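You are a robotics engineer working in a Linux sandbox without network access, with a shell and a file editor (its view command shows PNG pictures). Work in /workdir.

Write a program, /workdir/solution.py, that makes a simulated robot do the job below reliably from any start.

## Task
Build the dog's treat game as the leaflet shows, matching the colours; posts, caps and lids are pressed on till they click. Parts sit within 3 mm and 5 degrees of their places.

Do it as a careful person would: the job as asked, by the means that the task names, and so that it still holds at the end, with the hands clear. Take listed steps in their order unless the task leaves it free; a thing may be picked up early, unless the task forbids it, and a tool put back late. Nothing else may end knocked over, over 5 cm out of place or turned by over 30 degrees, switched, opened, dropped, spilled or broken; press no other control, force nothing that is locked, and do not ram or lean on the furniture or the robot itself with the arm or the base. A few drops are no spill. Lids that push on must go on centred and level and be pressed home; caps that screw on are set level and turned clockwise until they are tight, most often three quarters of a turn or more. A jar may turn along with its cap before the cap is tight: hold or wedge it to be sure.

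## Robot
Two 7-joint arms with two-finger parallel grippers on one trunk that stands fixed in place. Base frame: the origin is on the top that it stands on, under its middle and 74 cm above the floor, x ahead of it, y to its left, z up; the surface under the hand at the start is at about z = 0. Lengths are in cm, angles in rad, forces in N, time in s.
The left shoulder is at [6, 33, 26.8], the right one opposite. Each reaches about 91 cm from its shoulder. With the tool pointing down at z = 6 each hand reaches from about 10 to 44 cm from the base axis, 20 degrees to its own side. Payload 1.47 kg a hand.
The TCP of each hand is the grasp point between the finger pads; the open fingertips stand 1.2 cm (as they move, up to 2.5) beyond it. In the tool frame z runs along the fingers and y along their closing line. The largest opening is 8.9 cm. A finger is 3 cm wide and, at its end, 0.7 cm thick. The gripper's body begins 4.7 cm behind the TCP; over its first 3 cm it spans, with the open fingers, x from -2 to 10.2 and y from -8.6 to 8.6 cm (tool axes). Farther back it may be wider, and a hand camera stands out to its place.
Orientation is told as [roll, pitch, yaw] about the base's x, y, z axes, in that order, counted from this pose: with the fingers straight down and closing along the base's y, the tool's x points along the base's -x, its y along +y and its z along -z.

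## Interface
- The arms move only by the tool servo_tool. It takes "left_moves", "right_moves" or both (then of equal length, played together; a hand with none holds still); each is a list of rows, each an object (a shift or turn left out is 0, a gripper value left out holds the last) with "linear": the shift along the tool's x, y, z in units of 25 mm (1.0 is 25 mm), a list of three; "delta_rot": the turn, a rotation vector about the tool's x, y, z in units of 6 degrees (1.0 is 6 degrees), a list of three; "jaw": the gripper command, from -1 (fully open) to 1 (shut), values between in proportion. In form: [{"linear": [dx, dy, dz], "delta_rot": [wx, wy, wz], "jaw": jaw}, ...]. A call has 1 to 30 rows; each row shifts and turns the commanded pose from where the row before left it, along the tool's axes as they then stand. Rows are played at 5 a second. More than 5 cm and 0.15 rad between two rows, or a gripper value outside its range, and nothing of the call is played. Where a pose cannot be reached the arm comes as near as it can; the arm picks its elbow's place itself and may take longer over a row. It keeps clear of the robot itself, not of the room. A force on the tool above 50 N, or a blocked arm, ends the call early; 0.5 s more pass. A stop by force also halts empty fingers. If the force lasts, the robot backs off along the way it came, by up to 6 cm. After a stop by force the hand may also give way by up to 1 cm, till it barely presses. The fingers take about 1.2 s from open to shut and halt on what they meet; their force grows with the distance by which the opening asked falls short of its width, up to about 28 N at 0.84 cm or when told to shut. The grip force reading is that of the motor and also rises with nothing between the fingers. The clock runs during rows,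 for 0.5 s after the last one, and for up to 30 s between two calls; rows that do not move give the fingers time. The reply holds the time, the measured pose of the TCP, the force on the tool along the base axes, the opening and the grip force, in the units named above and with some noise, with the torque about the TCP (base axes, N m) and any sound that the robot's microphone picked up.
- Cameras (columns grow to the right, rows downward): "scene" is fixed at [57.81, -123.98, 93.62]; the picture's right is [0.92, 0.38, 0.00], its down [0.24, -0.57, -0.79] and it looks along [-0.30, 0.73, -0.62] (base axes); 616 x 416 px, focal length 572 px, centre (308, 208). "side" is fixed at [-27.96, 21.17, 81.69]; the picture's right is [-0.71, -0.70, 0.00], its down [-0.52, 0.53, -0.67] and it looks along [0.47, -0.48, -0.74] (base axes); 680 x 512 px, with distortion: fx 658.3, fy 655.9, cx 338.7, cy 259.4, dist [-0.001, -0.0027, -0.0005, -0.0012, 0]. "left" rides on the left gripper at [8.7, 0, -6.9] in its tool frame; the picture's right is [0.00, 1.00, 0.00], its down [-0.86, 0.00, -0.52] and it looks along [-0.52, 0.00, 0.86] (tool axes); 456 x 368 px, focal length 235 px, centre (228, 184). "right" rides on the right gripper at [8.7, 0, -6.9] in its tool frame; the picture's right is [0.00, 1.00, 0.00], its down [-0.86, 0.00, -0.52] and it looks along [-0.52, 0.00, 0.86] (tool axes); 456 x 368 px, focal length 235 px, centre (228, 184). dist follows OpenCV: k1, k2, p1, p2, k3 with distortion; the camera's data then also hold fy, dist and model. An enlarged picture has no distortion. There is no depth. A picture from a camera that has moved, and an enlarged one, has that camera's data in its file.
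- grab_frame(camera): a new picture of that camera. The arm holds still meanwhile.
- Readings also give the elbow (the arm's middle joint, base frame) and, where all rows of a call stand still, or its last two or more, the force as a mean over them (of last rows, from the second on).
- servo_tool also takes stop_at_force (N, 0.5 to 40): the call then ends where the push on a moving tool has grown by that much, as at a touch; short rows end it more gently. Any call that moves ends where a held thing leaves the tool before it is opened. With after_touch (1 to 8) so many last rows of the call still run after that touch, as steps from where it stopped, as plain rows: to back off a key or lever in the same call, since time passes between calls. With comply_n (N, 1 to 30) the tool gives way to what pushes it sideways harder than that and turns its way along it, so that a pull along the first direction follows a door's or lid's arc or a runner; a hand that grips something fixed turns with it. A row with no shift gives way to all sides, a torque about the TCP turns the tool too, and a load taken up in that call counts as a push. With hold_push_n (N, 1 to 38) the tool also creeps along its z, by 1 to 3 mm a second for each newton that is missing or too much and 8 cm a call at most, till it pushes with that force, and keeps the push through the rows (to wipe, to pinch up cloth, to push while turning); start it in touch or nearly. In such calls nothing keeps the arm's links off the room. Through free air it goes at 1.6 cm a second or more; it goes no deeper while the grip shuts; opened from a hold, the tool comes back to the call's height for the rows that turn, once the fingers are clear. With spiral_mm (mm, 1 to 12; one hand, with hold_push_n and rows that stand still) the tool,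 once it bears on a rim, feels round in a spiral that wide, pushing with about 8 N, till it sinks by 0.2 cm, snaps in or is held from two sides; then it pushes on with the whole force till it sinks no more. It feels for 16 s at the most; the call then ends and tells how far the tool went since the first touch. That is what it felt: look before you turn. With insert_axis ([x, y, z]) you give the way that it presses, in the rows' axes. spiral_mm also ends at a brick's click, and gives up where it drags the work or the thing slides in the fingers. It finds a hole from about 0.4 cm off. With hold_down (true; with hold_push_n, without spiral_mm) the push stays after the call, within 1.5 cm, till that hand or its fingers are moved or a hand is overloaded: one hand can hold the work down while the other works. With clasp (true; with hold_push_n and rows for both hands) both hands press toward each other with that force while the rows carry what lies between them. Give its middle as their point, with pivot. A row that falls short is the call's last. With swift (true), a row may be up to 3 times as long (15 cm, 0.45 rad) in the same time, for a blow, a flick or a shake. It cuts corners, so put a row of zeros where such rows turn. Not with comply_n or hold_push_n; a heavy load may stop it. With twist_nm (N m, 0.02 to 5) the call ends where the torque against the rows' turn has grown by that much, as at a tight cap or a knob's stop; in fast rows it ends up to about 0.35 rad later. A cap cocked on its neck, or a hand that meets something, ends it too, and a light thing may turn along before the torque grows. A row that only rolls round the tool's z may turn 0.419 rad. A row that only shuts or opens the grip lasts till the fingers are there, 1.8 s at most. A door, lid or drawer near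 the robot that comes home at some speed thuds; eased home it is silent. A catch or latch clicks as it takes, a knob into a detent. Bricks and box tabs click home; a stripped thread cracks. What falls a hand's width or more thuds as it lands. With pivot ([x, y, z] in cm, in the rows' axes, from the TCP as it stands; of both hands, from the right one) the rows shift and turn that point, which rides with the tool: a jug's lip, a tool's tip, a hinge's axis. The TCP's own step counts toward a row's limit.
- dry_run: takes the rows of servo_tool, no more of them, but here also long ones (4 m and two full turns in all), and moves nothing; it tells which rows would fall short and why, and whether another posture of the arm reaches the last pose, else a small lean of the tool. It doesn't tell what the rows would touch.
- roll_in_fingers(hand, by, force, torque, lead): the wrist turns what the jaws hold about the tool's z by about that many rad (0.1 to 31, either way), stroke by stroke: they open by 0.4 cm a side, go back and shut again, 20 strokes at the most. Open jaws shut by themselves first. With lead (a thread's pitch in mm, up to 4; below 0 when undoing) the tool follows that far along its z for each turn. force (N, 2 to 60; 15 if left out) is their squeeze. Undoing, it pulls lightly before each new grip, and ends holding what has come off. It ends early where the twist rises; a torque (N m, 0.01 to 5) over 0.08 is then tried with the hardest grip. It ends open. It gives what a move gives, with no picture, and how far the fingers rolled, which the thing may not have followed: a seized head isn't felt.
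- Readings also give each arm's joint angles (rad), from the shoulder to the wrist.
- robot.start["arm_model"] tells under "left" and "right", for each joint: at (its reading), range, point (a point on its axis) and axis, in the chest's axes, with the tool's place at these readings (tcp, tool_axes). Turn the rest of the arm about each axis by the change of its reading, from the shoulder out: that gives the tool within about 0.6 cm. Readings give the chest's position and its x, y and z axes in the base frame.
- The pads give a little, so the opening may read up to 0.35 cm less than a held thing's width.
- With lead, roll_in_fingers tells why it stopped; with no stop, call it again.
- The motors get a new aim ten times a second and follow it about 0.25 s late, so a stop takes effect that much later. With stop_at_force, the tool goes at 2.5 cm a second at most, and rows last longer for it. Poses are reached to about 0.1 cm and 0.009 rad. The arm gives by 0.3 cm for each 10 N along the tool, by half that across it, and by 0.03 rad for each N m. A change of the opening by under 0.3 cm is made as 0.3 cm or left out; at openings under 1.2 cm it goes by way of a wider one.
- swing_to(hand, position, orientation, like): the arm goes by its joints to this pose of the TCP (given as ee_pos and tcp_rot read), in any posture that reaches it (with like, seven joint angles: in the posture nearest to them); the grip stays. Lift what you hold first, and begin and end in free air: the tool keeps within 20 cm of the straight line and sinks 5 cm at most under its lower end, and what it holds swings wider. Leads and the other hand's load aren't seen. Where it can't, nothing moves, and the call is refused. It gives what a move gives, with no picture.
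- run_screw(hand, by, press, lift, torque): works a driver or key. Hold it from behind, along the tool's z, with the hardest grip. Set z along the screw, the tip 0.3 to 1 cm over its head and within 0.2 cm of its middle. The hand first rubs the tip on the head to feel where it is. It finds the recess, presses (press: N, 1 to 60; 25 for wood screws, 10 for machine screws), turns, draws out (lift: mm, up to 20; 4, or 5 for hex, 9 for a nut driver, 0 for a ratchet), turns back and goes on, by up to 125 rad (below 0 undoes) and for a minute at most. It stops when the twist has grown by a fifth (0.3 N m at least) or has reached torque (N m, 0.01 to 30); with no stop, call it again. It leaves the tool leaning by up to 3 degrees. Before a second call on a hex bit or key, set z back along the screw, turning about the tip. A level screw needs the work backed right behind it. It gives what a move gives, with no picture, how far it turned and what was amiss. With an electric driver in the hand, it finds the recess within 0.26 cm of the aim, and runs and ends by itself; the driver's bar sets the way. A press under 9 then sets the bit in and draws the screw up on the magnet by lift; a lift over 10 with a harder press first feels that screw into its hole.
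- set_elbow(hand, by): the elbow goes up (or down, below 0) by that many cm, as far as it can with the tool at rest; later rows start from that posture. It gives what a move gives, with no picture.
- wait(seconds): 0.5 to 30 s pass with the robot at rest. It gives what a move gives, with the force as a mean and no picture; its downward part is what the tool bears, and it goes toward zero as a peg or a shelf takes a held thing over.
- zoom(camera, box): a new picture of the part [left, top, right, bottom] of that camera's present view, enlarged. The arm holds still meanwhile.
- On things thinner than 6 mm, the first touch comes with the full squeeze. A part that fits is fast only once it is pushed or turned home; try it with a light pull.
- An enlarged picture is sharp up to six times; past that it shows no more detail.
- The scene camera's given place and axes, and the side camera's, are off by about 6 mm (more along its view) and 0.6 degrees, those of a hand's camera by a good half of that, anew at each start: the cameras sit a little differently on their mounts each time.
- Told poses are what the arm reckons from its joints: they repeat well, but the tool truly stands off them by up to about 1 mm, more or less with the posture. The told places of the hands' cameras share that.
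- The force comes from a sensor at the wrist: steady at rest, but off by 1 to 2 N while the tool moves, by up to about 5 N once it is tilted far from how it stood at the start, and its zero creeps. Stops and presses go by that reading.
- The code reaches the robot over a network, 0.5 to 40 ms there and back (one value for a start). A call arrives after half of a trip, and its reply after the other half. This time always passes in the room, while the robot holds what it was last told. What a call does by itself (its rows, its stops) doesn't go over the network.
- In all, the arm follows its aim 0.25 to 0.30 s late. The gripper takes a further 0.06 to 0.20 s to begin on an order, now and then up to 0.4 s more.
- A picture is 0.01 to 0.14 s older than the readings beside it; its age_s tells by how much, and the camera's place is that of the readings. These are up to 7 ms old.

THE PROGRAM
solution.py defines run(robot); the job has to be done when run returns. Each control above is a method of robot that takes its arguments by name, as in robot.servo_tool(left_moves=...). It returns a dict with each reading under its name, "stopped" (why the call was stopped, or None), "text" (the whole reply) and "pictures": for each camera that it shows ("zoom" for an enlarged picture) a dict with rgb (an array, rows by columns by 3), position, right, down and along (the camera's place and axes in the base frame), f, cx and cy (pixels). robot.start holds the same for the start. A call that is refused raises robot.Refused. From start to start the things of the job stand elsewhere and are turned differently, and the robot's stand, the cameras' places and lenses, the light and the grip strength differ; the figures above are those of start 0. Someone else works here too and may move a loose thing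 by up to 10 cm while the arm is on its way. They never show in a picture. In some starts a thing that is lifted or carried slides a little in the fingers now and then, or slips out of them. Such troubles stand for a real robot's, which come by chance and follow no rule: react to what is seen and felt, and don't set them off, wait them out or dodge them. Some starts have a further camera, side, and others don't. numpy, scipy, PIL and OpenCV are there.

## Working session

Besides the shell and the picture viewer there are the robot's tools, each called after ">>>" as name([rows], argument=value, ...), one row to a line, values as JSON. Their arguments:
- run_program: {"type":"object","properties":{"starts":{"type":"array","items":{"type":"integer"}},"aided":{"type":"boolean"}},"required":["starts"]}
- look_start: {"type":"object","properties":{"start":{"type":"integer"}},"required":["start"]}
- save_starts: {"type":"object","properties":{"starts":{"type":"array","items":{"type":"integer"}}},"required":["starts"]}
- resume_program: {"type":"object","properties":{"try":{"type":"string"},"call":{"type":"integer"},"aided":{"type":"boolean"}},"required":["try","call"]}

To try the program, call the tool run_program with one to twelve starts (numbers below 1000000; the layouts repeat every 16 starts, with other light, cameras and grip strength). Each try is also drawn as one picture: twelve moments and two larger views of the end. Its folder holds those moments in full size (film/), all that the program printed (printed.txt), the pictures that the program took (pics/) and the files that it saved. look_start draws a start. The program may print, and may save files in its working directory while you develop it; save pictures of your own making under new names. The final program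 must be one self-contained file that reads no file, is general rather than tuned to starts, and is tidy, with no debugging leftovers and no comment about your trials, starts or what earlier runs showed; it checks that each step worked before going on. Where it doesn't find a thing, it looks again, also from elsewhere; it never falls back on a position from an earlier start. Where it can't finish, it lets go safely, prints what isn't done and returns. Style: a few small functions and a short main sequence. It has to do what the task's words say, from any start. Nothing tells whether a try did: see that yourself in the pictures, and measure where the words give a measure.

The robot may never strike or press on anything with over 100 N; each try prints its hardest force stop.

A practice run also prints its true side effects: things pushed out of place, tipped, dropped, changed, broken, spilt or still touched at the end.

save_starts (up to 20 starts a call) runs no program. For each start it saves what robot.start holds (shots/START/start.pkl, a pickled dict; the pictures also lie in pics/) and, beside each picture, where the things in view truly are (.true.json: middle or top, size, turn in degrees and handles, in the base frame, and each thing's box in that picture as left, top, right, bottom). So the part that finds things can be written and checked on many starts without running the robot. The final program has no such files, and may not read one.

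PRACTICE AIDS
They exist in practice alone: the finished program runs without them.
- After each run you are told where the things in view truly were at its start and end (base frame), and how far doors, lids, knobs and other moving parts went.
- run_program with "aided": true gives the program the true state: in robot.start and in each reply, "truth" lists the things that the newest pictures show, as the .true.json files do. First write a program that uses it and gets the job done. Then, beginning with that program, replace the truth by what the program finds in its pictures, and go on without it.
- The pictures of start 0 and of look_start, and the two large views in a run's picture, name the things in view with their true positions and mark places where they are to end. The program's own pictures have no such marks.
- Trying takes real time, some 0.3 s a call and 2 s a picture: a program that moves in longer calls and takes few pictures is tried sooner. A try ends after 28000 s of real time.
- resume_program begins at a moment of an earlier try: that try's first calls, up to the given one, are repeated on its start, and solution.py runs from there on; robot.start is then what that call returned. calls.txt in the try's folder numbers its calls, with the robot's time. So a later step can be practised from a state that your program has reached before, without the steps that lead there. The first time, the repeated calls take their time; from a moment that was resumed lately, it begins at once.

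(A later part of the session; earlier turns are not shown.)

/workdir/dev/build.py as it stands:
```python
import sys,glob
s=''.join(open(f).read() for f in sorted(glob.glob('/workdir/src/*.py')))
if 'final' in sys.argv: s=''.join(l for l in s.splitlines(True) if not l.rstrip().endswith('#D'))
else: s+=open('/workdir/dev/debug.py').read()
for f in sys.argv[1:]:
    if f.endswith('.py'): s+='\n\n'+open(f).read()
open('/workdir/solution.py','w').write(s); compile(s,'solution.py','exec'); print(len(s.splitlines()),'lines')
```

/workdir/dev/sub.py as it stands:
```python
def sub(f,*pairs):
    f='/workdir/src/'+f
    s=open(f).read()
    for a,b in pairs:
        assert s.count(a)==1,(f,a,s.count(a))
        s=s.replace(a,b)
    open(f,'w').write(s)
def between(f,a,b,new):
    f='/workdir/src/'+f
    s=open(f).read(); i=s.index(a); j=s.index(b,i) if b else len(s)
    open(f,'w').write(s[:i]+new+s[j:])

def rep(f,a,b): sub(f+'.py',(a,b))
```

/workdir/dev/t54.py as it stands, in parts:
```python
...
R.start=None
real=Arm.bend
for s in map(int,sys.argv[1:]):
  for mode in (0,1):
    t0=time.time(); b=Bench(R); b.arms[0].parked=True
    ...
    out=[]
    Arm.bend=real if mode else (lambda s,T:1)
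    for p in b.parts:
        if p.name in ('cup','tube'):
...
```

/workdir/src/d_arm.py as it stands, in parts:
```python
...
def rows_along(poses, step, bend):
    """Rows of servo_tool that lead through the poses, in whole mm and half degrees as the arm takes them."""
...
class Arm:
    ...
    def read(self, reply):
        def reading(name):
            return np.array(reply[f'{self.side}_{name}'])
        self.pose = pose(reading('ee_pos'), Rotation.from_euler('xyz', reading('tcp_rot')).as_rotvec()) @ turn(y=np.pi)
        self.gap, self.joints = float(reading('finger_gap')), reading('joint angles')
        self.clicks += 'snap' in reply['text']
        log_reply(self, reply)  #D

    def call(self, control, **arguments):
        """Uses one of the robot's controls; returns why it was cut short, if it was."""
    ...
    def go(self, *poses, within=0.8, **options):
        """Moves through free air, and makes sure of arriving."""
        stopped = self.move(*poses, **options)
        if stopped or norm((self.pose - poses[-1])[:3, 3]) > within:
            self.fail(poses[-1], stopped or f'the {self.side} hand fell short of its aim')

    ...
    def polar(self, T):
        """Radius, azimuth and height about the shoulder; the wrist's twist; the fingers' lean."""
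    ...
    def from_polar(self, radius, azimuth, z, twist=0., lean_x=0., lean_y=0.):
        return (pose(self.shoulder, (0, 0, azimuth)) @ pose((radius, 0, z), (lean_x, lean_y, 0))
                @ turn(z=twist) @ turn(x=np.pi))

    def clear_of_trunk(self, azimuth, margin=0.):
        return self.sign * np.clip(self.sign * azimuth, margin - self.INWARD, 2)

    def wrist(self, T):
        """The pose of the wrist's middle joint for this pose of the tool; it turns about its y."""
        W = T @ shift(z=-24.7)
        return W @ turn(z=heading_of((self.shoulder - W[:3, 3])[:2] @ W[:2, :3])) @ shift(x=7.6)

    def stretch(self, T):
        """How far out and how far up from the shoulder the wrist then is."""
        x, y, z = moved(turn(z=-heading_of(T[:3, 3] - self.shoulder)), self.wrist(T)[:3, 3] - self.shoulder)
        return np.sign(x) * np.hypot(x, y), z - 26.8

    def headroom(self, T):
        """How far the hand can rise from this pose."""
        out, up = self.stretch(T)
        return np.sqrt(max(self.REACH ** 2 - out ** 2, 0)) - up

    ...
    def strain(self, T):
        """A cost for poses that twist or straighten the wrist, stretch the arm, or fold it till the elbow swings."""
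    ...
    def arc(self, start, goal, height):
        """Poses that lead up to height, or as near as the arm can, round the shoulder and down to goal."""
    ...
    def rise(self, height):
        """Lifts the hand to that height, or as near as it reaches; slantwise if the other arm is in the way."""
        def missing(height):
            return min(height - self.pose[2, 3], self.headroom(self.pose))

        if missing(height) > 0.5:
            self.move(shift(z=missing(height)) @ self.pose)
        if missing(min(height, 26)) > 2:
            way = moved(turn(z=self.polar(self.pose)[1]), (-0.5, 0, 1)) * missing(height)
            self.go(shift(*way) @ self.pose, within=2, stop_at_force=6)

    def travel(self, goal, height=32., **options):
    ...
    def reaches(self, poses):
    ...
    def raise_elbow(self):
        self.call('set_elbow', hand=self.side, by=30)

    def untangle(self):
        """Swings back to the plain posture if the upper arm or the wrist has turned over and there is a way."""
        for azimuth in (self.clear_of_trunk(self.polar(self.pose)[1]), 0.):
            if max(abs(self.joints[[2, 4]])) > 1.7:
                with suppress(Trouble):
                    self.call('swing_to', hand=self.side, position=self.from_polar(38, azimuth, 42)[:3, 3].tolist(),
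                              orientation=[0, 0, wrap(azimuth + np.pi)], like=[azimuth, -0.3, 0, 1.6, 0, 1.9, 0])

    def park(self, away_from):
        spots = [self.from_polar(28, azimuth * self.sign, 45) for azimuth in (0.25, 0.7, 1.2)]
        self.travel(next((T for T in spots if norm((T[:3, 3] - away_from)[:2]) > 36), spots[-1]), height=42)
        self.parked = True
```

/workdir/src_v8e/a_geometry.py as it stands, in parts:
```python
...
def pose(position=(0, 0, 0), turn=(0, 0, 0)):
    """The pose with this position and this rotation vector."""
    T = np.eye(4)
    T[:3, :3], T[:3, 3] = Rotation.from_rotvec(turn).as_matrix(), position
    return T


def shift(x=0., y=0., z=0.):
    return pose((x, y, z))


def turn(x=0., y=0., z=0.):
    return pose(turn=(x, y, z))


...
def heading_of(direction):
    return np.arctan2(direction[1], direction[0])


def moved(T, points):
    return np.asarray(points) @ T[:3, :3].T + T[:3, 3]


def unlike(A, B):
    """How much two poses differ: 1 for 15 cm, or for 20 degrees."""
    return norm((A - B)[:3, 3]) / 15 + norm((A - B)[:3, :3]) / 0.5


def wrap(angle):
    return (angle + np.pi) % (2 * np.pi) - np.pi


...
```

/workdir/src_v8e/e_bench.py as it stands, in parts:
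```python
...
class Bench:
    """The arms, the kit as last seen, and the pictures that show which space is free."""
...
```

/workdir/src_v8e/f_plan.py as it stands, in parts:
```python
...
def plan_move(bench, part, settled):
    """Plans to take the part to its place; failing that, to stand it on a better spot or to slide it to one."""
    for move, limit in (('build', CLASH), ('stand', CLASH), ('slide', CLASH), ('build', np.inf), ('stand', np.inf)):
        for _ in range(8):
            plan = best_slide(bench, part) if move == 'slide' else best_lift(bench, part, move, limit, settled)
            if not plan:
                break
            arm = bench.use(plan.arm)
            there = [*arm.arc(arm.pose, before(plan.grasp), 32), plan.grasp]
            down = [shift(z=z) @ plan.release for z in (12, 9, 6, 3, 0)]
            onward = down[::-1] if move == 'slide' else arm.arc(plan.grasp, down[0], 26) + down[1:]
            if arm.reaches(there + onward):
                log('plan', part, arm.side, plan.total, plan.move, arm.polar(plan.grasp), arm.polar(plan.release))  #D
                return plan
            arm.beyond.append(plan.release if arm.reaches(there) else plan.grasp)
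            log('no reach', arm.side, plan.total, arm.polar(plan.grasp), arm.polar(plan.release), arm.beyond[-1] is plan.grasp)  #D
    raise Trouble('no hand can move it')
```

```bash
cd /workdir; f(){ echo "# $1"; awk -v a=$2 -v b=$3 '{t=substr($1,3)+0; if(t>=a&&t<=b) print}' runs/$1/moves.txt | sed -E 's/F=\[[^]]*\] //; s/ gap=[0-9.]*//; s/ right//; s/\[\]//' | cut -c1-150 | awk '{k=$2 $3 $4; if(substr($5,1,7) substr($7,1,4) substr($9,1,4)!=p) print; p=substr($5,1,7) substr($7,1,4) substr($9,1,4)}'; }; f 065_start142 715 800; grep "plan green" runs/065_start142/log.txt | tail -4;  f 065_start126 765 802; f 065_start140 808 830
```

```text
# 065_start142
t=715.5 p=[33.69, -45.76, 13.43] q=[-0.141, -0.817, -0.707, 3.103, 0.012, 0.37, -1.021] el=[-12.92, -33.8, 49.8]  
t=718.9 p=[33.48, -45.33, 13.56] q=[-0.195, -0.852, -0.627, 3.152, 0.021, 0.333, -0.916] el=[-13.5, -32.3, 49.29]  
t=721.4 p=[36.25, -44.87, 9.52] q=[0.223, -0.572, -0.901, 3.108, 0.129, -0.003, -0.976] el=[-5.9, -39.9, 53.2]  
t=722.5 p=[36.24, -44.85, 9.52] q=[0.222, -0.572, -0.899, 3.11, 0.129, -0.003, -0.976] el=[-5.9, -39.9, 53.2]  
t=725.1 p=[38.49, -44.54, 6.08] q=[0.84, -0.49, -1.436, 3.047, 0.178, -0.271, -1.023] el=[1.12, -46.28, 53.0]  
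t=728.2 p=[38.57, -44.46, 9.14] q=[0.461, -0.499, -1.035, 3.058, 0.175, -0.103, -0.949] el=[-2.49, -42.3, 53.81]  
t=730.4 p=[38.54, -44.46, 9.12] q=[-0.044, -0.302, -0.262, 2.887, 1.548, 0.185, -1.967] el=[2.11, -34.19, 56.3]  
t=732.0 p=[38.39, -44.44, 23.92] q=[-0.548, -0.815, 0.052, 2.855, 0.635, 0.702, -1.07] el=[-9.0, -23.5, 50.69]  
t=737.2 p=[19.4, -25.76, 19.89] q=[0.155, -1.546, 0.93, 2.894, 0.34, 1.597, 1.388] el=[-23.5, -33.41, 30.69]  
t=738.3 p=[19.4, -25.77, 19.92] q=[0.154, -1.546, 0.929, 2.894, 0.34, 1.597, 1.388] el=[-23.5, -33.31, 30.7]  
t=741.6 p=[19.34, -25.11, 11.62] q=[0.494, -0.864, 0.88, 2.998, 0.075, 1.234, 2.042] el=[-13.61, -39.01, 48.4]  
t=743.0 p=[19.33, -25.04, 10.22] q=[0.555, -0.747, 0.806, 3.012, -0.014, 1.169, 2.159] el=[-10.69, -38.9, 50.8]  
t=745.9 p=[19.38, -25.18, 9.27] q=[0.583, -0.686, 0.766, 3.026, -0.065, 1.127, 2.22] el=[-9.0, -38.6, 51.9] stopped in row 11 (right hand): the force 
t=749.1 p=[19.32, -25.5, 9.09] q=[0.787, -0.806, 0.524, 3.114, -0.122, 1.117, 2.25] el=[-8.6, -43.9, 50.41]  
t=750.5 p=[19.32, -25.66, 8.77] q=[0.829, -0.782, 0.459, 3.122, -0.175, 1.108, 2.293] el=[-7.41, -44.2, 50.9] stopped in row 5 (right hand): the force
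t=753.4 p=[18.07, -23.57, 16.47] q=[0.874, -0.925, 0.435, 2.939, -0.14, 1.426, 2.21] el=[-8.91, -47.29, 48.2]  
t=756.3 p=[18.05, -23.56, 25.96] q=[0.845, -0.993, 0.361, 2.707, -0.208, 1.693, 2.086] el=[-9.89, -48.09, 46.89]  
t=757.3 p=[18.06, -23.55, 25.96] q=[1.14, -0.922, 0.154, 2.693, -0.321, 1.758, 2.288] el=[-3.2, -51.01, 48.71]  
t=764.3 p=[18.06, -23.55, 25.96] q=[1.138, -0.922, 0.154, 2.693, -0.319, 1.758, 2.288] el=[-3.2, -51.01, 48.71]  
t=765.3 p=[18.06, -23.56, 32.04] q=[1.133, -0.902, 0.147, 2.515, -0.344, 1.902, 2.229] el=[-3.09, -50.59, 49.09]  
t=770.8 p=[27.38, -63.04, 12.79] q=[-0.059, -1.662, -1.632, 2.894, -1.801, 0.904, 0.216] el=[-23.39, -36.51, 23.81]  
t=772.0 p=[27.38, -63.06, 12.84] q=[-0.058, -1.662, -1.627, 2.894, -1.799, 0.906, 0.218] el=[-23.4, -36.5, 23.91]  
t=774.4 p=[26.86, -64.16, 12.6] q=[-0.038, -1.663, -1.628, 2.808, -1.602, 0.892, -0.084] el=[-23.32, -37.1, 23.79]  
t=776.9 p=[30.02, -65.14, 9.05] q=[0.12, -1.688, -1.758, 2.728, -1.812, 0.852, 0.04] el=[-22.22, -41.59, 22.4]  
t=780.5 p=[32.65, -66.01, 6.11] q=[0.269, -1.665, -1.836, 2.639, -1.939, 0.782, 0.127] el=[-20.72, -45.61, 22.7]  
t=783.6 p=[32.64, -65.94, 9.09] q=[0.262, -1.635, -1.737, 2.663, -1.843, 0.808, 0.133] el=[-20.8, -45.61, 24.11]  
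t=785.5 p=[32.64, -65.97, 9.06] q=[0.63, -0.675, -1.995, 2.485, -2.121, -0.112, 0.887] el=[-7.29, -48.61, 48.31]  
t=787.0 p=[32.56, -65.96, 24.02] q=[0.463, 0.201, -1.909, 2.328, -1.937, -0.925, 1.216] el=[11.87, -35.6, 55.89]  
t=791.4 p=[19.29, -36.74, 19.68] q=[0.913, 0.192, -2.105, 2.634, -2.653, -1.358, 0.178] el=[11.41, -33.41, 56.11]  
t=795.3 p=[19.23, -37.24, 11.14] q=[1.094, -0.457, -2.187, 2.573, -2.981, -0.963, 0.586] el=[2.59, -48.91, 51.82]  
t=796.4 p=[19.21, -37.21, 9.74] q=[1.148, -0.501, -2.248, 2.567, -3.004, -0.923, 0.59] el=[2.8, -50.1, 50.89]  
t=799.2 p=[19.23, -37.13, 8.77] q=[1.203, -0.52, -2.311, 2.564, -3.004, -0.895, 0.571] el=[3.29, -50.9, 50.5]  
plan green cup right 7.38 build [34.54 -0.34  6.06  0.59  0.33 -0.5 ] [15.19  0.5   8.03 -1.58 -0.6   0.  ]
plan green cup right -2.60 build [34.47 -0.34  6.15  0.5   0.29 -0.53] [15.19  0.5   8.03 -1.58 -0.6   0.  ]
plan green cup right 8.68 build [42.35 -0.89  6.04  0.41  0.3  -0.69] [13.75 -0.28  7.99  1.69  0.75  0.09]
plan green cup right -1.29 build [42.38 -0.89  6.08  0.58  0.41 -0.63] [13.75 -0.28  7.99  1.69  0.74  0.09]
# 065_start126
t=765.8 p=[18.76, -24.01, 15.98] q=[0.702, -0.988, 0.412, 2.955, -0.047, 1.388, 2.121] el=[-11.99, -45.49, 46.98]  
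t=767.5 p=[18.78, -24.13, 26.06] q=[0.67, -1.031, 0.325, 2.695, -0.129, 1.67, 2.025] el=[-12.79, -45.7, 46.11]  
t=768.6 p=[18.77, -24.08, 26.13] q=[0.976, -0.967, 0.119, 2.681, -0.255, 1.721, 2.241] el=[-6.41, -50.2, 47.7]  
t=775.2 p=[18.77, -24.09, 26.12] q=[0.974, -0.967, 0.12, 2.681, -0.255, 1.721, 2.239] el=[-6.41, -50.2, 47.7]  
t=776.2 p=[18.8, -24.0, 31.99] q=[0.962, -0.93, 0.119, 2.499, -0.269, 1.855, 2.192] el=[-6.21, -49.4, 48.52]  
t=781.3 p=[31.99, -59.49, 12.54] q=[0.571, -0.955, -1.178, 2.873, -1.824, 1.265, 1.965] el=[-10.51, -49.39, 45.4]  
t=782.4 p=[32.03, -59.48, 12.6] q=[0.569, -0.956, -1.176, 2.873, -1.822, 1.264, 1.962] el=[-10.59, -49.41, 45.31]  
t=784.7 p=[30.6, -59.64, 12.7] q=[0.307, -1.091, -1.211, 2.971, -1.972, 1.072, 1.665] el=[-16.5, -45.29, 41.99]  
t=787.2 p=[32.01, -62.77, 9.04] q=[0.496, -1.014, -1.468, 2.855, -2.175, 1.04, 1.758] el=[-13.09, -49.31, 42.81]  
t=790.9 p=[33.17, -65.21, 6.1] q=[0.644, -1.016, -1.651, 2.754, -2.293, 1.031, 1.812] el=[-10.91, -52.3, 41.91]  
t=794.1 p=[33.14, -65.23, 9.09] q=[0.564, -1.002, -1.52, 2.766, -2.173, 1.014, 1.745] el=[-11.9, -50.59, 42.79]  
t=795.7 p=[33.1, -65.22, 9.07] q=[0.337, -0.115, -1.25, 2.635, -2.271, 0.316, 2.398] el=[6.0, -38.31, 56.11]  
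t=797.2 p=[33.03, -65.21, 24.07] q=[-0.089, -0.7, -0.719, 2.707, -1.372, 0.641, 1.339] el=[-10.1, -35.0, 51.8]  
# 065_start140
t=808.6 p=[36.37, -63.98, 13.58] q=[0.417, -0.689, -1.504, 2.656, -0.703, 0.26, -0.401] el=[-8.69, -45.21, 49.6]  
t=812.2 p=[36.25, -64.32, 13.5] q=[0.433, -0.728, -1.524, 2.635, -0.705, 0.3, -0.456] el=[-9.3, -45.79, 48.81]  
t=814.7 p=[39.14, -64.49, 9.55] q=[0.754, -0.634, -1.815, 2.588, -0.723, 0.11, -0.428] el=[-3.9, -49.32, 49.71]  
t=818.4 p=[41.34, -64.75, 6.16] q=[1.065, -0.611, -2.096, 2.529, -0.726, -0.023, -0.396] el=[0.8, -51.8, 49.28]  
t=821.6 p=[41.26, -64.72, 9.18] q=[0.892, -0.613, -1.897, 2.541, -0.702, 0.08, -0.398] el=[-1.6, -50.31, 49.81]  
t=824.2 p=[41.38, -64.72, 9.13] q=[1.628, -0.15, -2.388, 2.461, 1.243, 0.29, -1.876] el=[10.1, -40.9, 55.22]  
t=825.8 p=[41.33, -64.73, 24.01] q=[1.557, 0.298, -2.463, 2.389, 0.953, 0.771, -1.452] el=[9.38, -28.3, 56.0]  
```

```bash
cd /workdir; cat > dev/t55.py <<'E'
import glob,re,numpy as np,os,sys
for d in sorted(glob.glob('runs/0*_start*')):
    n=int(d[5:8])
    if n<int(sys.argv[1]) or not os.path.exists(d+'/moves.txt') or not os.path.exists(d+'/log.txt'): continue
    log=open(d+'/log.txt').read()
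    first=min([float(t) for t,w in re.findall(r'TROUBLE \d+ t=([\d.]+) (.*)',log) if 'slip' in w or 'drop' in w]+[1e9])
    rows=[(float(t),s,np.array(eval(p)),np.array(eval(q))) for t,s,p,q in re.findall(r't=([\d.]+) (\w+) p=(\[.*?\]) F=.*?q=(\[.*?\])',open(d+'/moves.txt').read())]
    np.set_printoptions(precision=1,suppress=True)
    def pol(r):
        v=r[2]-(6,33 if r[1]=='left' else -33,0); return f'r{np.hypot(*v[:2]):.0f} a{np.arctan2(v[1],v[0]):.1f} z{v[2]:.0f}'
    for a,b in zip(rows,rows[1:]):
        if a[1]==b[1] and b[0]<first and abs(b[3][2])>1.3>abs(a[3][2]):
            print(d[5:],int(d.split('start')[1])%16,b[0],b[1][0],pol(a),'->',pol(b),'j3',a[3][2].round(1),b[3][2].round(1),'j4',b[3][3].round(1))
E
python3 dev/t55.py 34 | head -70
```

```text
034_start81 1 100.2 r r29 a0.6 z32 -> r44 a1.5 z20 j3 0.1 1.3 j4 2.2
034_start83 3 372.4 l r47 a-0.9 z27 -> r51 a-0.8 z24 j3 1.2 1.4 j4 2.2
037_start106 10 714.8 r r25 a-0.7 z17 -> r25 a-0.7 z14 j3 -1.2 -1.3 j4 2.7
037_start109 13 871.3 r r40 a-0.6 z36 -> r31 a-1.0 z13 j3 0.3 -1.4 j4 3.1
037_start110 14 106.5 r r43 a1.4 z20 -> r44 a1.4 z15 j3 1.2 1.4 j4 2.3
039_start4003 3 372.9 l r47 a-0.9 z27 -> r51 a-0.8 z24 j3 1.1 1.6 j4 2.1
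040_start4009 9 724.0 r r32 a-0.4 z10 -> r32 a-0.4 z6 j3 -1.1 -1.3 j4 2.7
040_start74 10 695.8 r r35 a-0.7 z9 -> r37 a-0.7 z6 j3 -1.0 -1.5 j4 2.7
040_start74 10 738.8 r r25 a-0.7 z17 -> r25 a-0.7 z14 j3 -1.2 -1.4 j4 2.7
049_start14 14 104.0 r r43 a1.4 z20 -> r43 a1.4 z15 j3 1.3 1.5 j4 2.3
053_start1 1 93.7 r r29 a0.6 z32 -> r44 a1.5 z20 j3 0.1 1.3 j4 2.2
053_start14 14 105.3 r r43 a1.4 z20 -> r43 a1.4 z15 j3 1.3 1.5 j4 2.3
056_start1 1 95.7 r r29 a0.6 z32 -> r44 a1.5 z21 j3 0.1 1.3 j4 2.2
057_start14 14 104.2 r r43 a1.4 z20 -> r43 a1.4 z15 j3 1.3 1.5 j4 2.3
065_start122 10 768.2 r r37 a-1.0 z14 -> r39 a-1.0 z9 j3 -1.1 -1.5 j4 2.8
065_start122 10 818.9 r r26 a-0.6 z17 -> r26 a-0.6 z13 j3 -1.2 -1.4 j4 2.6
065_start125 13 105.9 r r39 a1.5 z16 -> r39 a1.5 z11 j3 1.2 1.4 j4 2.5
065_start126 14 98.2 r r25 a0.6 z32 -> r43 a1.4 z20 j3 0.1 1.3 j4 2.2
065_start126 14 787.2 r r36 a-0.8 z13 -> r40 a-0.9 z9 j3 -1.2 -1.5 j4 2.9
065_start126 14 807.0 r r14 a-0.3 z20 -> r14 a-0.3 z11 j3 -1.1 -1.5 j4 2.9
065_start138 10 820.9 r r35 a-0.7 z9 -> r37 a-0.7 z6 j3 -1.3 -1.6 j4 2.9
065_start138 10 866.3 r r26 a-0.6 z17 -> r26 a-0.6 z14 j3 -1.2 -1.3 j4 2.6
065_start140 12 807.9 r r16 a0.8 z32 -> r43 a-0.8 z17 j3 0.2 -1.4 j4 2.6
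065_start141 13 775.0 r r19 a0.6 z32 -> r29 a-0.5 z13 j3 -0.1 -1.3 j4 2.8
065_start142 14 112.9 r r43 a1.4 z11 -> r43 a1.4 z14 j3 1.3 1.4 j4 2.3
065_start142 14 725.1 r r32 a-0.4 z10 -> r34 a-0.3 z6 j3 -0.9 -1.4 j4 3.0
065_start142 14 770.8 r r15 a0.7 z32 -> r37 a-1.0 z13 j3 0.1 -1.6 j4 2.9
```

```bash
cd /workdir; cp src_v8e/d_arm.py src/d_arm.py; python3 - <<'E'
exec(open('/workdir/dev/sub.py').read())
between('d_arm.py','    def strain(self, T):','    def arc(self','''    def strain(self, T):
        """A cost for poses that twist or straighten the wrist, stretch the arm, or fold it till the elbow swings."""
        (out, up), (twist, _, lean_in) = self.stretch(T), self.polar(T)[3:]
        swing = np.interp(np.hypot(out, up), (10.3, 12, 15), (0.6, 0.35, 0))
        x, y, _ = moved(T, [(0, 0, -8), (9, 0, -9)]).T     # the hand's body and its camera
        from_columns = min(np.hypot(x - self.shoulder[0], abs(y) - abs(self.shoulder[1])) - (13.8, 10))
        if (out < 7 or np.hypot(out, up) < 10.3 or abs(twist) + swing > 2.75 or self.headroom(T) < 15
                or from_columns < 0 or any(unlike(T, old) < 0.4 for old in self.beyond)):
            return np.inf
        mishaps = sum(max(0, 2 - unlike(T, old)) for old in self.mishaps)
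        return (0.2 * twist ** 2 + 4 * max(0, -lean_in) * (out < 38) + max(0, out - 48) / 10 + 10 * swing
                + 3 * max(0, 1.5 - from_columns) + 4 * mishaps)

''')
E
python3 - <<'E'
s=open('/workdir/dev/t54.py').read()
s=s.replace("real=Arm.bend\n",'''def real(self, T):
        out, up = self.stretch(T)
        dip = np.arccos(min(1, (out ** 2 + up ** 2 + 346) / 70.2 / np.hypot(out, up))) + 0.22 - np.arctan2(up, out)
        forearm = turn(z=heading_of(self.wrist(T)[:3, 3] - self.shoulder)) @ turn(y=dip)
        _, sideways, upward = T[:3, 2] @ forearm[:3, :3]
        return np.hypot(sideways, min(0, upward))
''').replace("for mode in (0,1)","for mode in (1,)").replace("    Arm.bend=real if mode else (lambda s,T:1)\n","")
open('/workdir/dev/t54.py','w').write(s)
E
python3 dev/t54.py 0 4 7 10 12 13 14
```

```text
0 1 cup/r:7.2(t0.52,w0.1>-1.5,b0.91/0.99,d43)
4 1 cup/r:9.3(t0.75,w1.7>-1.4,b0.87/0.96,d37)
7 1 tube/r:1.7(t0.15,w-0.7>0.8,b0.83/0.97,d22) cup/r:4.2(t0.30,w-0.2>1.3,b0.77/0.93,d28) cup/r:13.4(t0.90,w1.5>-1.7,b0.90/0.96,d42)
10 1 tube/r:1.8(t0.15,w-0.4>1.1,b0.83/0.97,d23) cup/r:7.6(t0.60,w-1.8>-1.5,b0.83/0.94,d40) cup/r:8.0(t0.60,w-1.8>1.7,b0.86/0.96,d45)
12 1 tube/r:5.0(t0.15,w-0.7>1.5,b0.72/0.89,d33) cup/r:8.5(t0.60,w1.8>-1.5,b0.82/0.94,d38) cup/r:7.5(t0.52,w-1.1>-1.4,b0.91/0.98,d52)
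13 1 tube/r:1.8(t0.15,w-0.8>1.0,b0.83/0.97,d22) cup/r:9.8(t0.75,w1.6>1.5,b0.85/0.94,d42)
14 1 tube/r:1.7(t0.15,w-0.0>1.1,b0.82/0.96,d24) cup/r:7.9(t0.60,w1.5>-1.6,b0.73/0.88,d32) cup/r:9.3(t0.75,w-1.8>1.7,b0.92/0.98,d47)
```

```bash
cd /workdir; grep " 47[4-7]\.[0-9] s" runs/065_start125/calls.txt; cat > dev/x20.py <<'E'
def run(robot):
    b=Bench(robot); a=b.arms[0]
    print(a.pose[:3,3])
    for way in [(0,0,1),(-0.5*np.cos(-1.62),0.5,1),(0.5,0,1),(1,0,1),(0.7,0.7,1),(1.5,0,1),(2,0,1),(1,0,0),(0,1,0)]:
        rows=rows_along([a.pose,shift(*np.array(way)*14)@a.pose],step=3.5,bend=3)
        t=robot.dry_run(left_moves=rows)['text']
        print(np.array(way),[l[:170] for l in t.split('\n') if 'reach' in l or 'short' in l])
E
python3 dev/build.py dev/x20.py
```

```text
294 474.5 s wait
295 475.6 s servo_tool
296 476.8 s servo_tool
297 477.5 s servo_tool
1559 lines
```

>>> resume_program(try="065_start125", call=296, aided=true)

```text
start 125: the program ran to its end; ended at 477 s after 9 calls; force stops 0; side effects: none; picture: runs/066_start125/film.png
truly, at the start (base frame, cm): treat game board middle [25.8, -22.1, 1.4], turned -92.0 degrees; green cup middle [36.2, -43.4, 2.3], turned 86.0 degrees; green cup middle [31.0, -56.7, 2.3], turned 86.0 degrees; green cup middle [30.9, -68.7, 2.3], turned 93.0 degrees; treat tube middle [19.6, -45.2, 5.0], turned -87.0 degrees; treat tube middle [22.0, -57.2, 5.0], turned -82.0 degrees; red post middle [8.4, 6.3, 6.0], turned -56.0 degrees; red post cap middle [17.0, 7.8, 1.0], turned -98.0 degrees; yellow post middle [9.1, -7.3, 6.0], turned -124.0 degrees; yellow post cap middle [20.1, -3.2, 1.0], turned -94.0 degrees; blue post middle [8.5, -15.0, 6.0], turned -67.0 degrees; blue post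 cap middle [29.9, 1.0, 1.0], turned -88.0 degrees; orange lid middle [41.3, 2.3, 0.8], turned 72.0 degrees; orange lid middle [40.3, 10.6, 0.8], turned 64.0 degrees; leaflet middle [55.0, -24.6, 13.3], turned -81.0 degrees
truly, at the end (base frame, cm): treat game board middle [25.9, -22.1, 1.4], turned -92.0 degrees; green cup middle [36.2, -43.4, 2.3], turned 86.0 degrees; green cup middle [31.0, -56.7, 2.3], turned 86.0 degrees; green cup middle [30.9, -68.7, 2.3], turned 93.0 degrees; treat tube middle [19.6, -45.2, 5.0], turned -87.0 degrees; treat tube middle [22.0, -57.2, 5.0], turned -82.0 degrees; red post middle [30.2, -12.6, 6.9], turned -92.0 degrees; red post cap middle [17.0, 7.8, 1.0], turned -98.0 degrees; yellow post middle [9.4, -18.2, 1.5], turned -124.0 degrees; yellow post cap middle [20.1, -3.2, 1.0], turned -94.0 degrees; blue post middle [29.6, -31.8, 6.9], turned 88.0 degrees; blue post cap middle [29.9, 1.0, 1.0], turned -88.0 degrees; orange lid middle [41.3, 2.3, 0.8], turned 72.0 degrees; orange lid middle [40.3, 10.6, 0.8], turned 64.0 degrees
[  3.57 -12.25  16.37]
[0 0 1] ['left hand would fall short: row 1, 2, 3, 4, 5 (row 1: the arm would meet the other arm; short by 2.7 cm and 0.0 rad; no clear posture reaches the last pose from here; it ']
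[0.02 0.5  1.  ] ['left hand would fall short: row 1, 2, 3, 4, 5 (row 1: the arm would meet the other arm; short by 2.9 cm and 0.0 rad; another posture of the arm reaches the last pose)']
[0.5 0.  1. ] ['left hand would fall short: row 1, 2, 3, 4, 5 (row 1: the arm would meet the other arm; short by 3.0 cm and 0.0 rad; no clear posture reaches the last pose from here; it ']
[1 0 1] ['left hand would fall short: row 1, 2, 3, 4, 5, 6 (row 1: the arm would meet the other arm; short by 3.1 cm and 0.0 rad; another posture of the arm reaches the last pose)']
[0.7 0.7 1. ] ['every row is in reach']
[1.5 0.  1. ] ['left hand would fall short: row 1, 2, 3, 4, 5, 6, 7, 8 (row 1: the arm would meet the other arm; short by 3.1 cm and 0.0 rad; another posture of the arm reaches the last ']
[2 0 1] ['left hand would fall short: row 1, 2, 3, 4, 5, 6, 7, 8, 9 (row 1: the arm would meet the other arm; short by 3.3 cm and 0.0 rad; another posture of the arm reaches the la']
[1 0 0] ['every row is in reach']
[0 1 0] ["left hand would fall short: row 3, 4 (row 3: the arm would meet the robot's body; short by 1.8 cm and 0.0 rad; no clear posture reaches the last pose from here; it does w"]
```

```bash
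cd /workdir; python3 - <<'E'
exec(open('/workdir/dev/sub.py').read())
rep('d_arm','''            way = moved(turn(z=self.polar(self.pose)[1]), (-0.5, 0, 1)) * missing(height)
            self.go(shift(*way) @ self.pose, within=2, stop_at_force=6)
''','''            ways = [moved(turn(z=self.polar(self.pose)[1] - self.sign * aside), (-slant, 0, 1)) * missing(height)
                    for slant, aside in product((0.5, 1, 1.6), (0, 0.8, 1.6, -0.8))]
            way = next((way for way in ways if self.reaches([shift(*way) @ self.pose])), ways[0])
            self.go(shift(*way) @ self.pose, within=2, stop_at_force=6)
''')
between('d_arm.py','    def untangle(self):','    def park(self','''    def untangle(self):
        """Swings back to the plain posture if the upper arm or the wrist has turned over; tells whether it did."""
        if max(abs(self.joints[[2, 4]])) > 1.7:
            self.rise(31)
            for azimuth in (self.clear_of_trunk(self.polar(self.pose)[1]), 0.):
                with suppress(Trouble):
                    self.call('swing_to', hand=self.side, position=self.from_polar(38, azimuth, 42)[:3, 3].tolist(),
                              orientation=[0, 0, wrap(azimuth + np.pi)], like=[azimuth, -0.3, 0, 1.6, 0, 1.9, 0])
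                    log('untangled', self.joints)  #D
                    return True
        return False

''')
rep('f_plan','''            arm.beyond.append(plan.release if arm.reaches(there) else plan.grasp)
            log('no reach', arm.side, plan.total, arm.polar(plan.grasp), arm.polar(plan.release), arm.beyond[-1] is plan.grasp)  #D
''','''            if settled or not arm.untangle():
                arm.beyond.append(plan.release if arm.reaches(there) else plan.grasp)
                log('no reach', arm.side, plan.total, arm.polar(plan.grasp), arm.polar(plan.release), arm.beyond[-1] is plan.grasp)  #D
''')
E
grep -h "swing_to" runs/05[5-8]*/calls.txt | wc -l; cat dev/x14.py; cat > dev/x20.py <<'E'
def run(robot):
    b=Bench(robot); a=b.arms[0]
    a.rise(31); print(a.pose[:3,3],a.joints)
    a.untangle(); a.raise_elbow(); a.park(np.array([25,-22,0])); print(a.pose[:3,3],a.joints)
    a=b.arms[1]; print(a.untangle(),a.pose[:3,3],a.joints)
E
python3 dev/build.py dev/x20.py
```

```text
18
# practice only: opens the fingers in mid-carry
CHANCE=dict(post=0.15,tube=0.5,cap=0.35,lid=0.4,cup=0.35)
_carry=carry; _done=set(); _rng=[None]
def carry(bench,part,goal):
    if _rng[0] is None: _rng[0]=np.random.default_rng(int(abs(bench.robot.start['pictures']['scene']['position'][0])*1000)+SEED)
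    rng=_rng[0]; arm=bench.arm
    if id(part) not in _done:
        _done.add(id(part))
        if rng.random()<CHANCE[part.name]:
            poses=arm.arc(arm.pose,goal,17+norm(moved(arm.held,part.corners),axis=1).max())
            rows=rows_along([arm.pose,*poses],3.5,0.13)
            n=int(rng.integers(0,max(2,len(rows)))); rows=(rows+[{}]*3)[:n+2]; rows[n]=dict(rows[n],jaw=float(1-2*(arm.gap+1.5)/8.9))
            arm.load=None; arm.play(rows); arm.call('wait',seconds=0.5); arm.grip(0)
            log('DROP',part,n,arm.pose[:3,3]); part.pose=pose(arm.pose[:3,3]*(1,1,0))
            raise Trouble('test drop')
    _carry(bench,part,goal)
1564 lines
```

>>> resume_program(try="065_start125", call=296, aided=true)

```text
start 125: the program ran to its end; ended at 501 s after 12 calls; force stops 0; side effects: none; picture: runs/067_start125/film.png
truly, at the start (base frame, cm): treat game board middle [25.8, -22.1, 1.4], turned -92.0 degrees; green cup middle [36.2, -43.4, 2.3], turned 86.0 degrees; green cup middle [31.0, -56.7, 2.3], turned 86.0 degrees; green cup middle [30.9, -68.7, 2.3], turned 93.0 degrees; treat tube middle [19.6, -45.2, 5.0], turned -87.0 degrees; treat tube middle [22.0, -57.2, 5.0], turned -82.0 degrees; red post middle [8.4, 6.3, 6.0], turned -56.0 degrees; red post cap middle [17.0, 7.8, 1.0], turned -98.0 degrees; yellow post middle [9.1, -7.3, 6.0], turned -124.0 degrees; yellow post cap middle [20.1, -3.2, 1.0], turned -94.0 degrees; blue post middle [8.5, -15.0, 6.0], turned -67.0 degrees; blue post cap middle [29.9, 1.0, 1.0], turned -88.0 degrees; orange lid middle [41.3, 2.3, 0.8], turned 72.0 degrees; orange lid middle [40.3, 10.6, 0.8], turned 64.0 degrees; leaflet middle [55.0, -24.6, 13.3], turned -81.0 degrees
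truly, at the end (base frame, cm): treat game board middle [25.9, -22.1, 1.4], turned -92.0 degrees; green cup middle [36.2, -43.4, 2.3], turned 86.0 degrees; green cup middle [31.0, -56.7, 2.3], turned 86.0 degrees; green cup middle [30.9, -68.7, 2.3], turned 93.0 degrees; treat tube middle [19.6, -45.2, 5.0], turned -87.0 degrees; treat tube middle [22.0, -57.2, 5.0], turned -82.0 degrees; red post middle [30.2, -12.6, 6.9], turned -92.0 degrees; red post cap middle [17.0, 7.8, 1.0], turned -98.0 degrees; yellow post middle [9.4, -18.2, 1.5], turned -124.0 degrees; yellow post cap middle [20.1, -3.2, 1.0], turned -94.0 degrees; blue post middle [29.6, -31.8, 6.9], turned 88.0 degrees; blue post cap middle [29.9, 1.0, 1.0], turned -88.0 degrees; orange lid middle [41.3, 2.3, 0.8], turned 72.0 degrees; orange lid middle [40.3, 10.6, 0.8], turned 64.0 degrees
[ 4.35  2.33 31.03] [ 0.87 -0.62  0.39  2.31  0.5   1.55 -2.05]
[33.19 39.8  44.88] [-0.09 -0.57 -0.1   1.91 -0.04  1.8   0.07]
True [ 19.8  -68.41  41.97] [-1.34 -0.29  0.11  1.78  0.03  1.65 -0.03]
```

```bash
cd /workdir; python3 dev/build.py
```

```text
1557 lines
```

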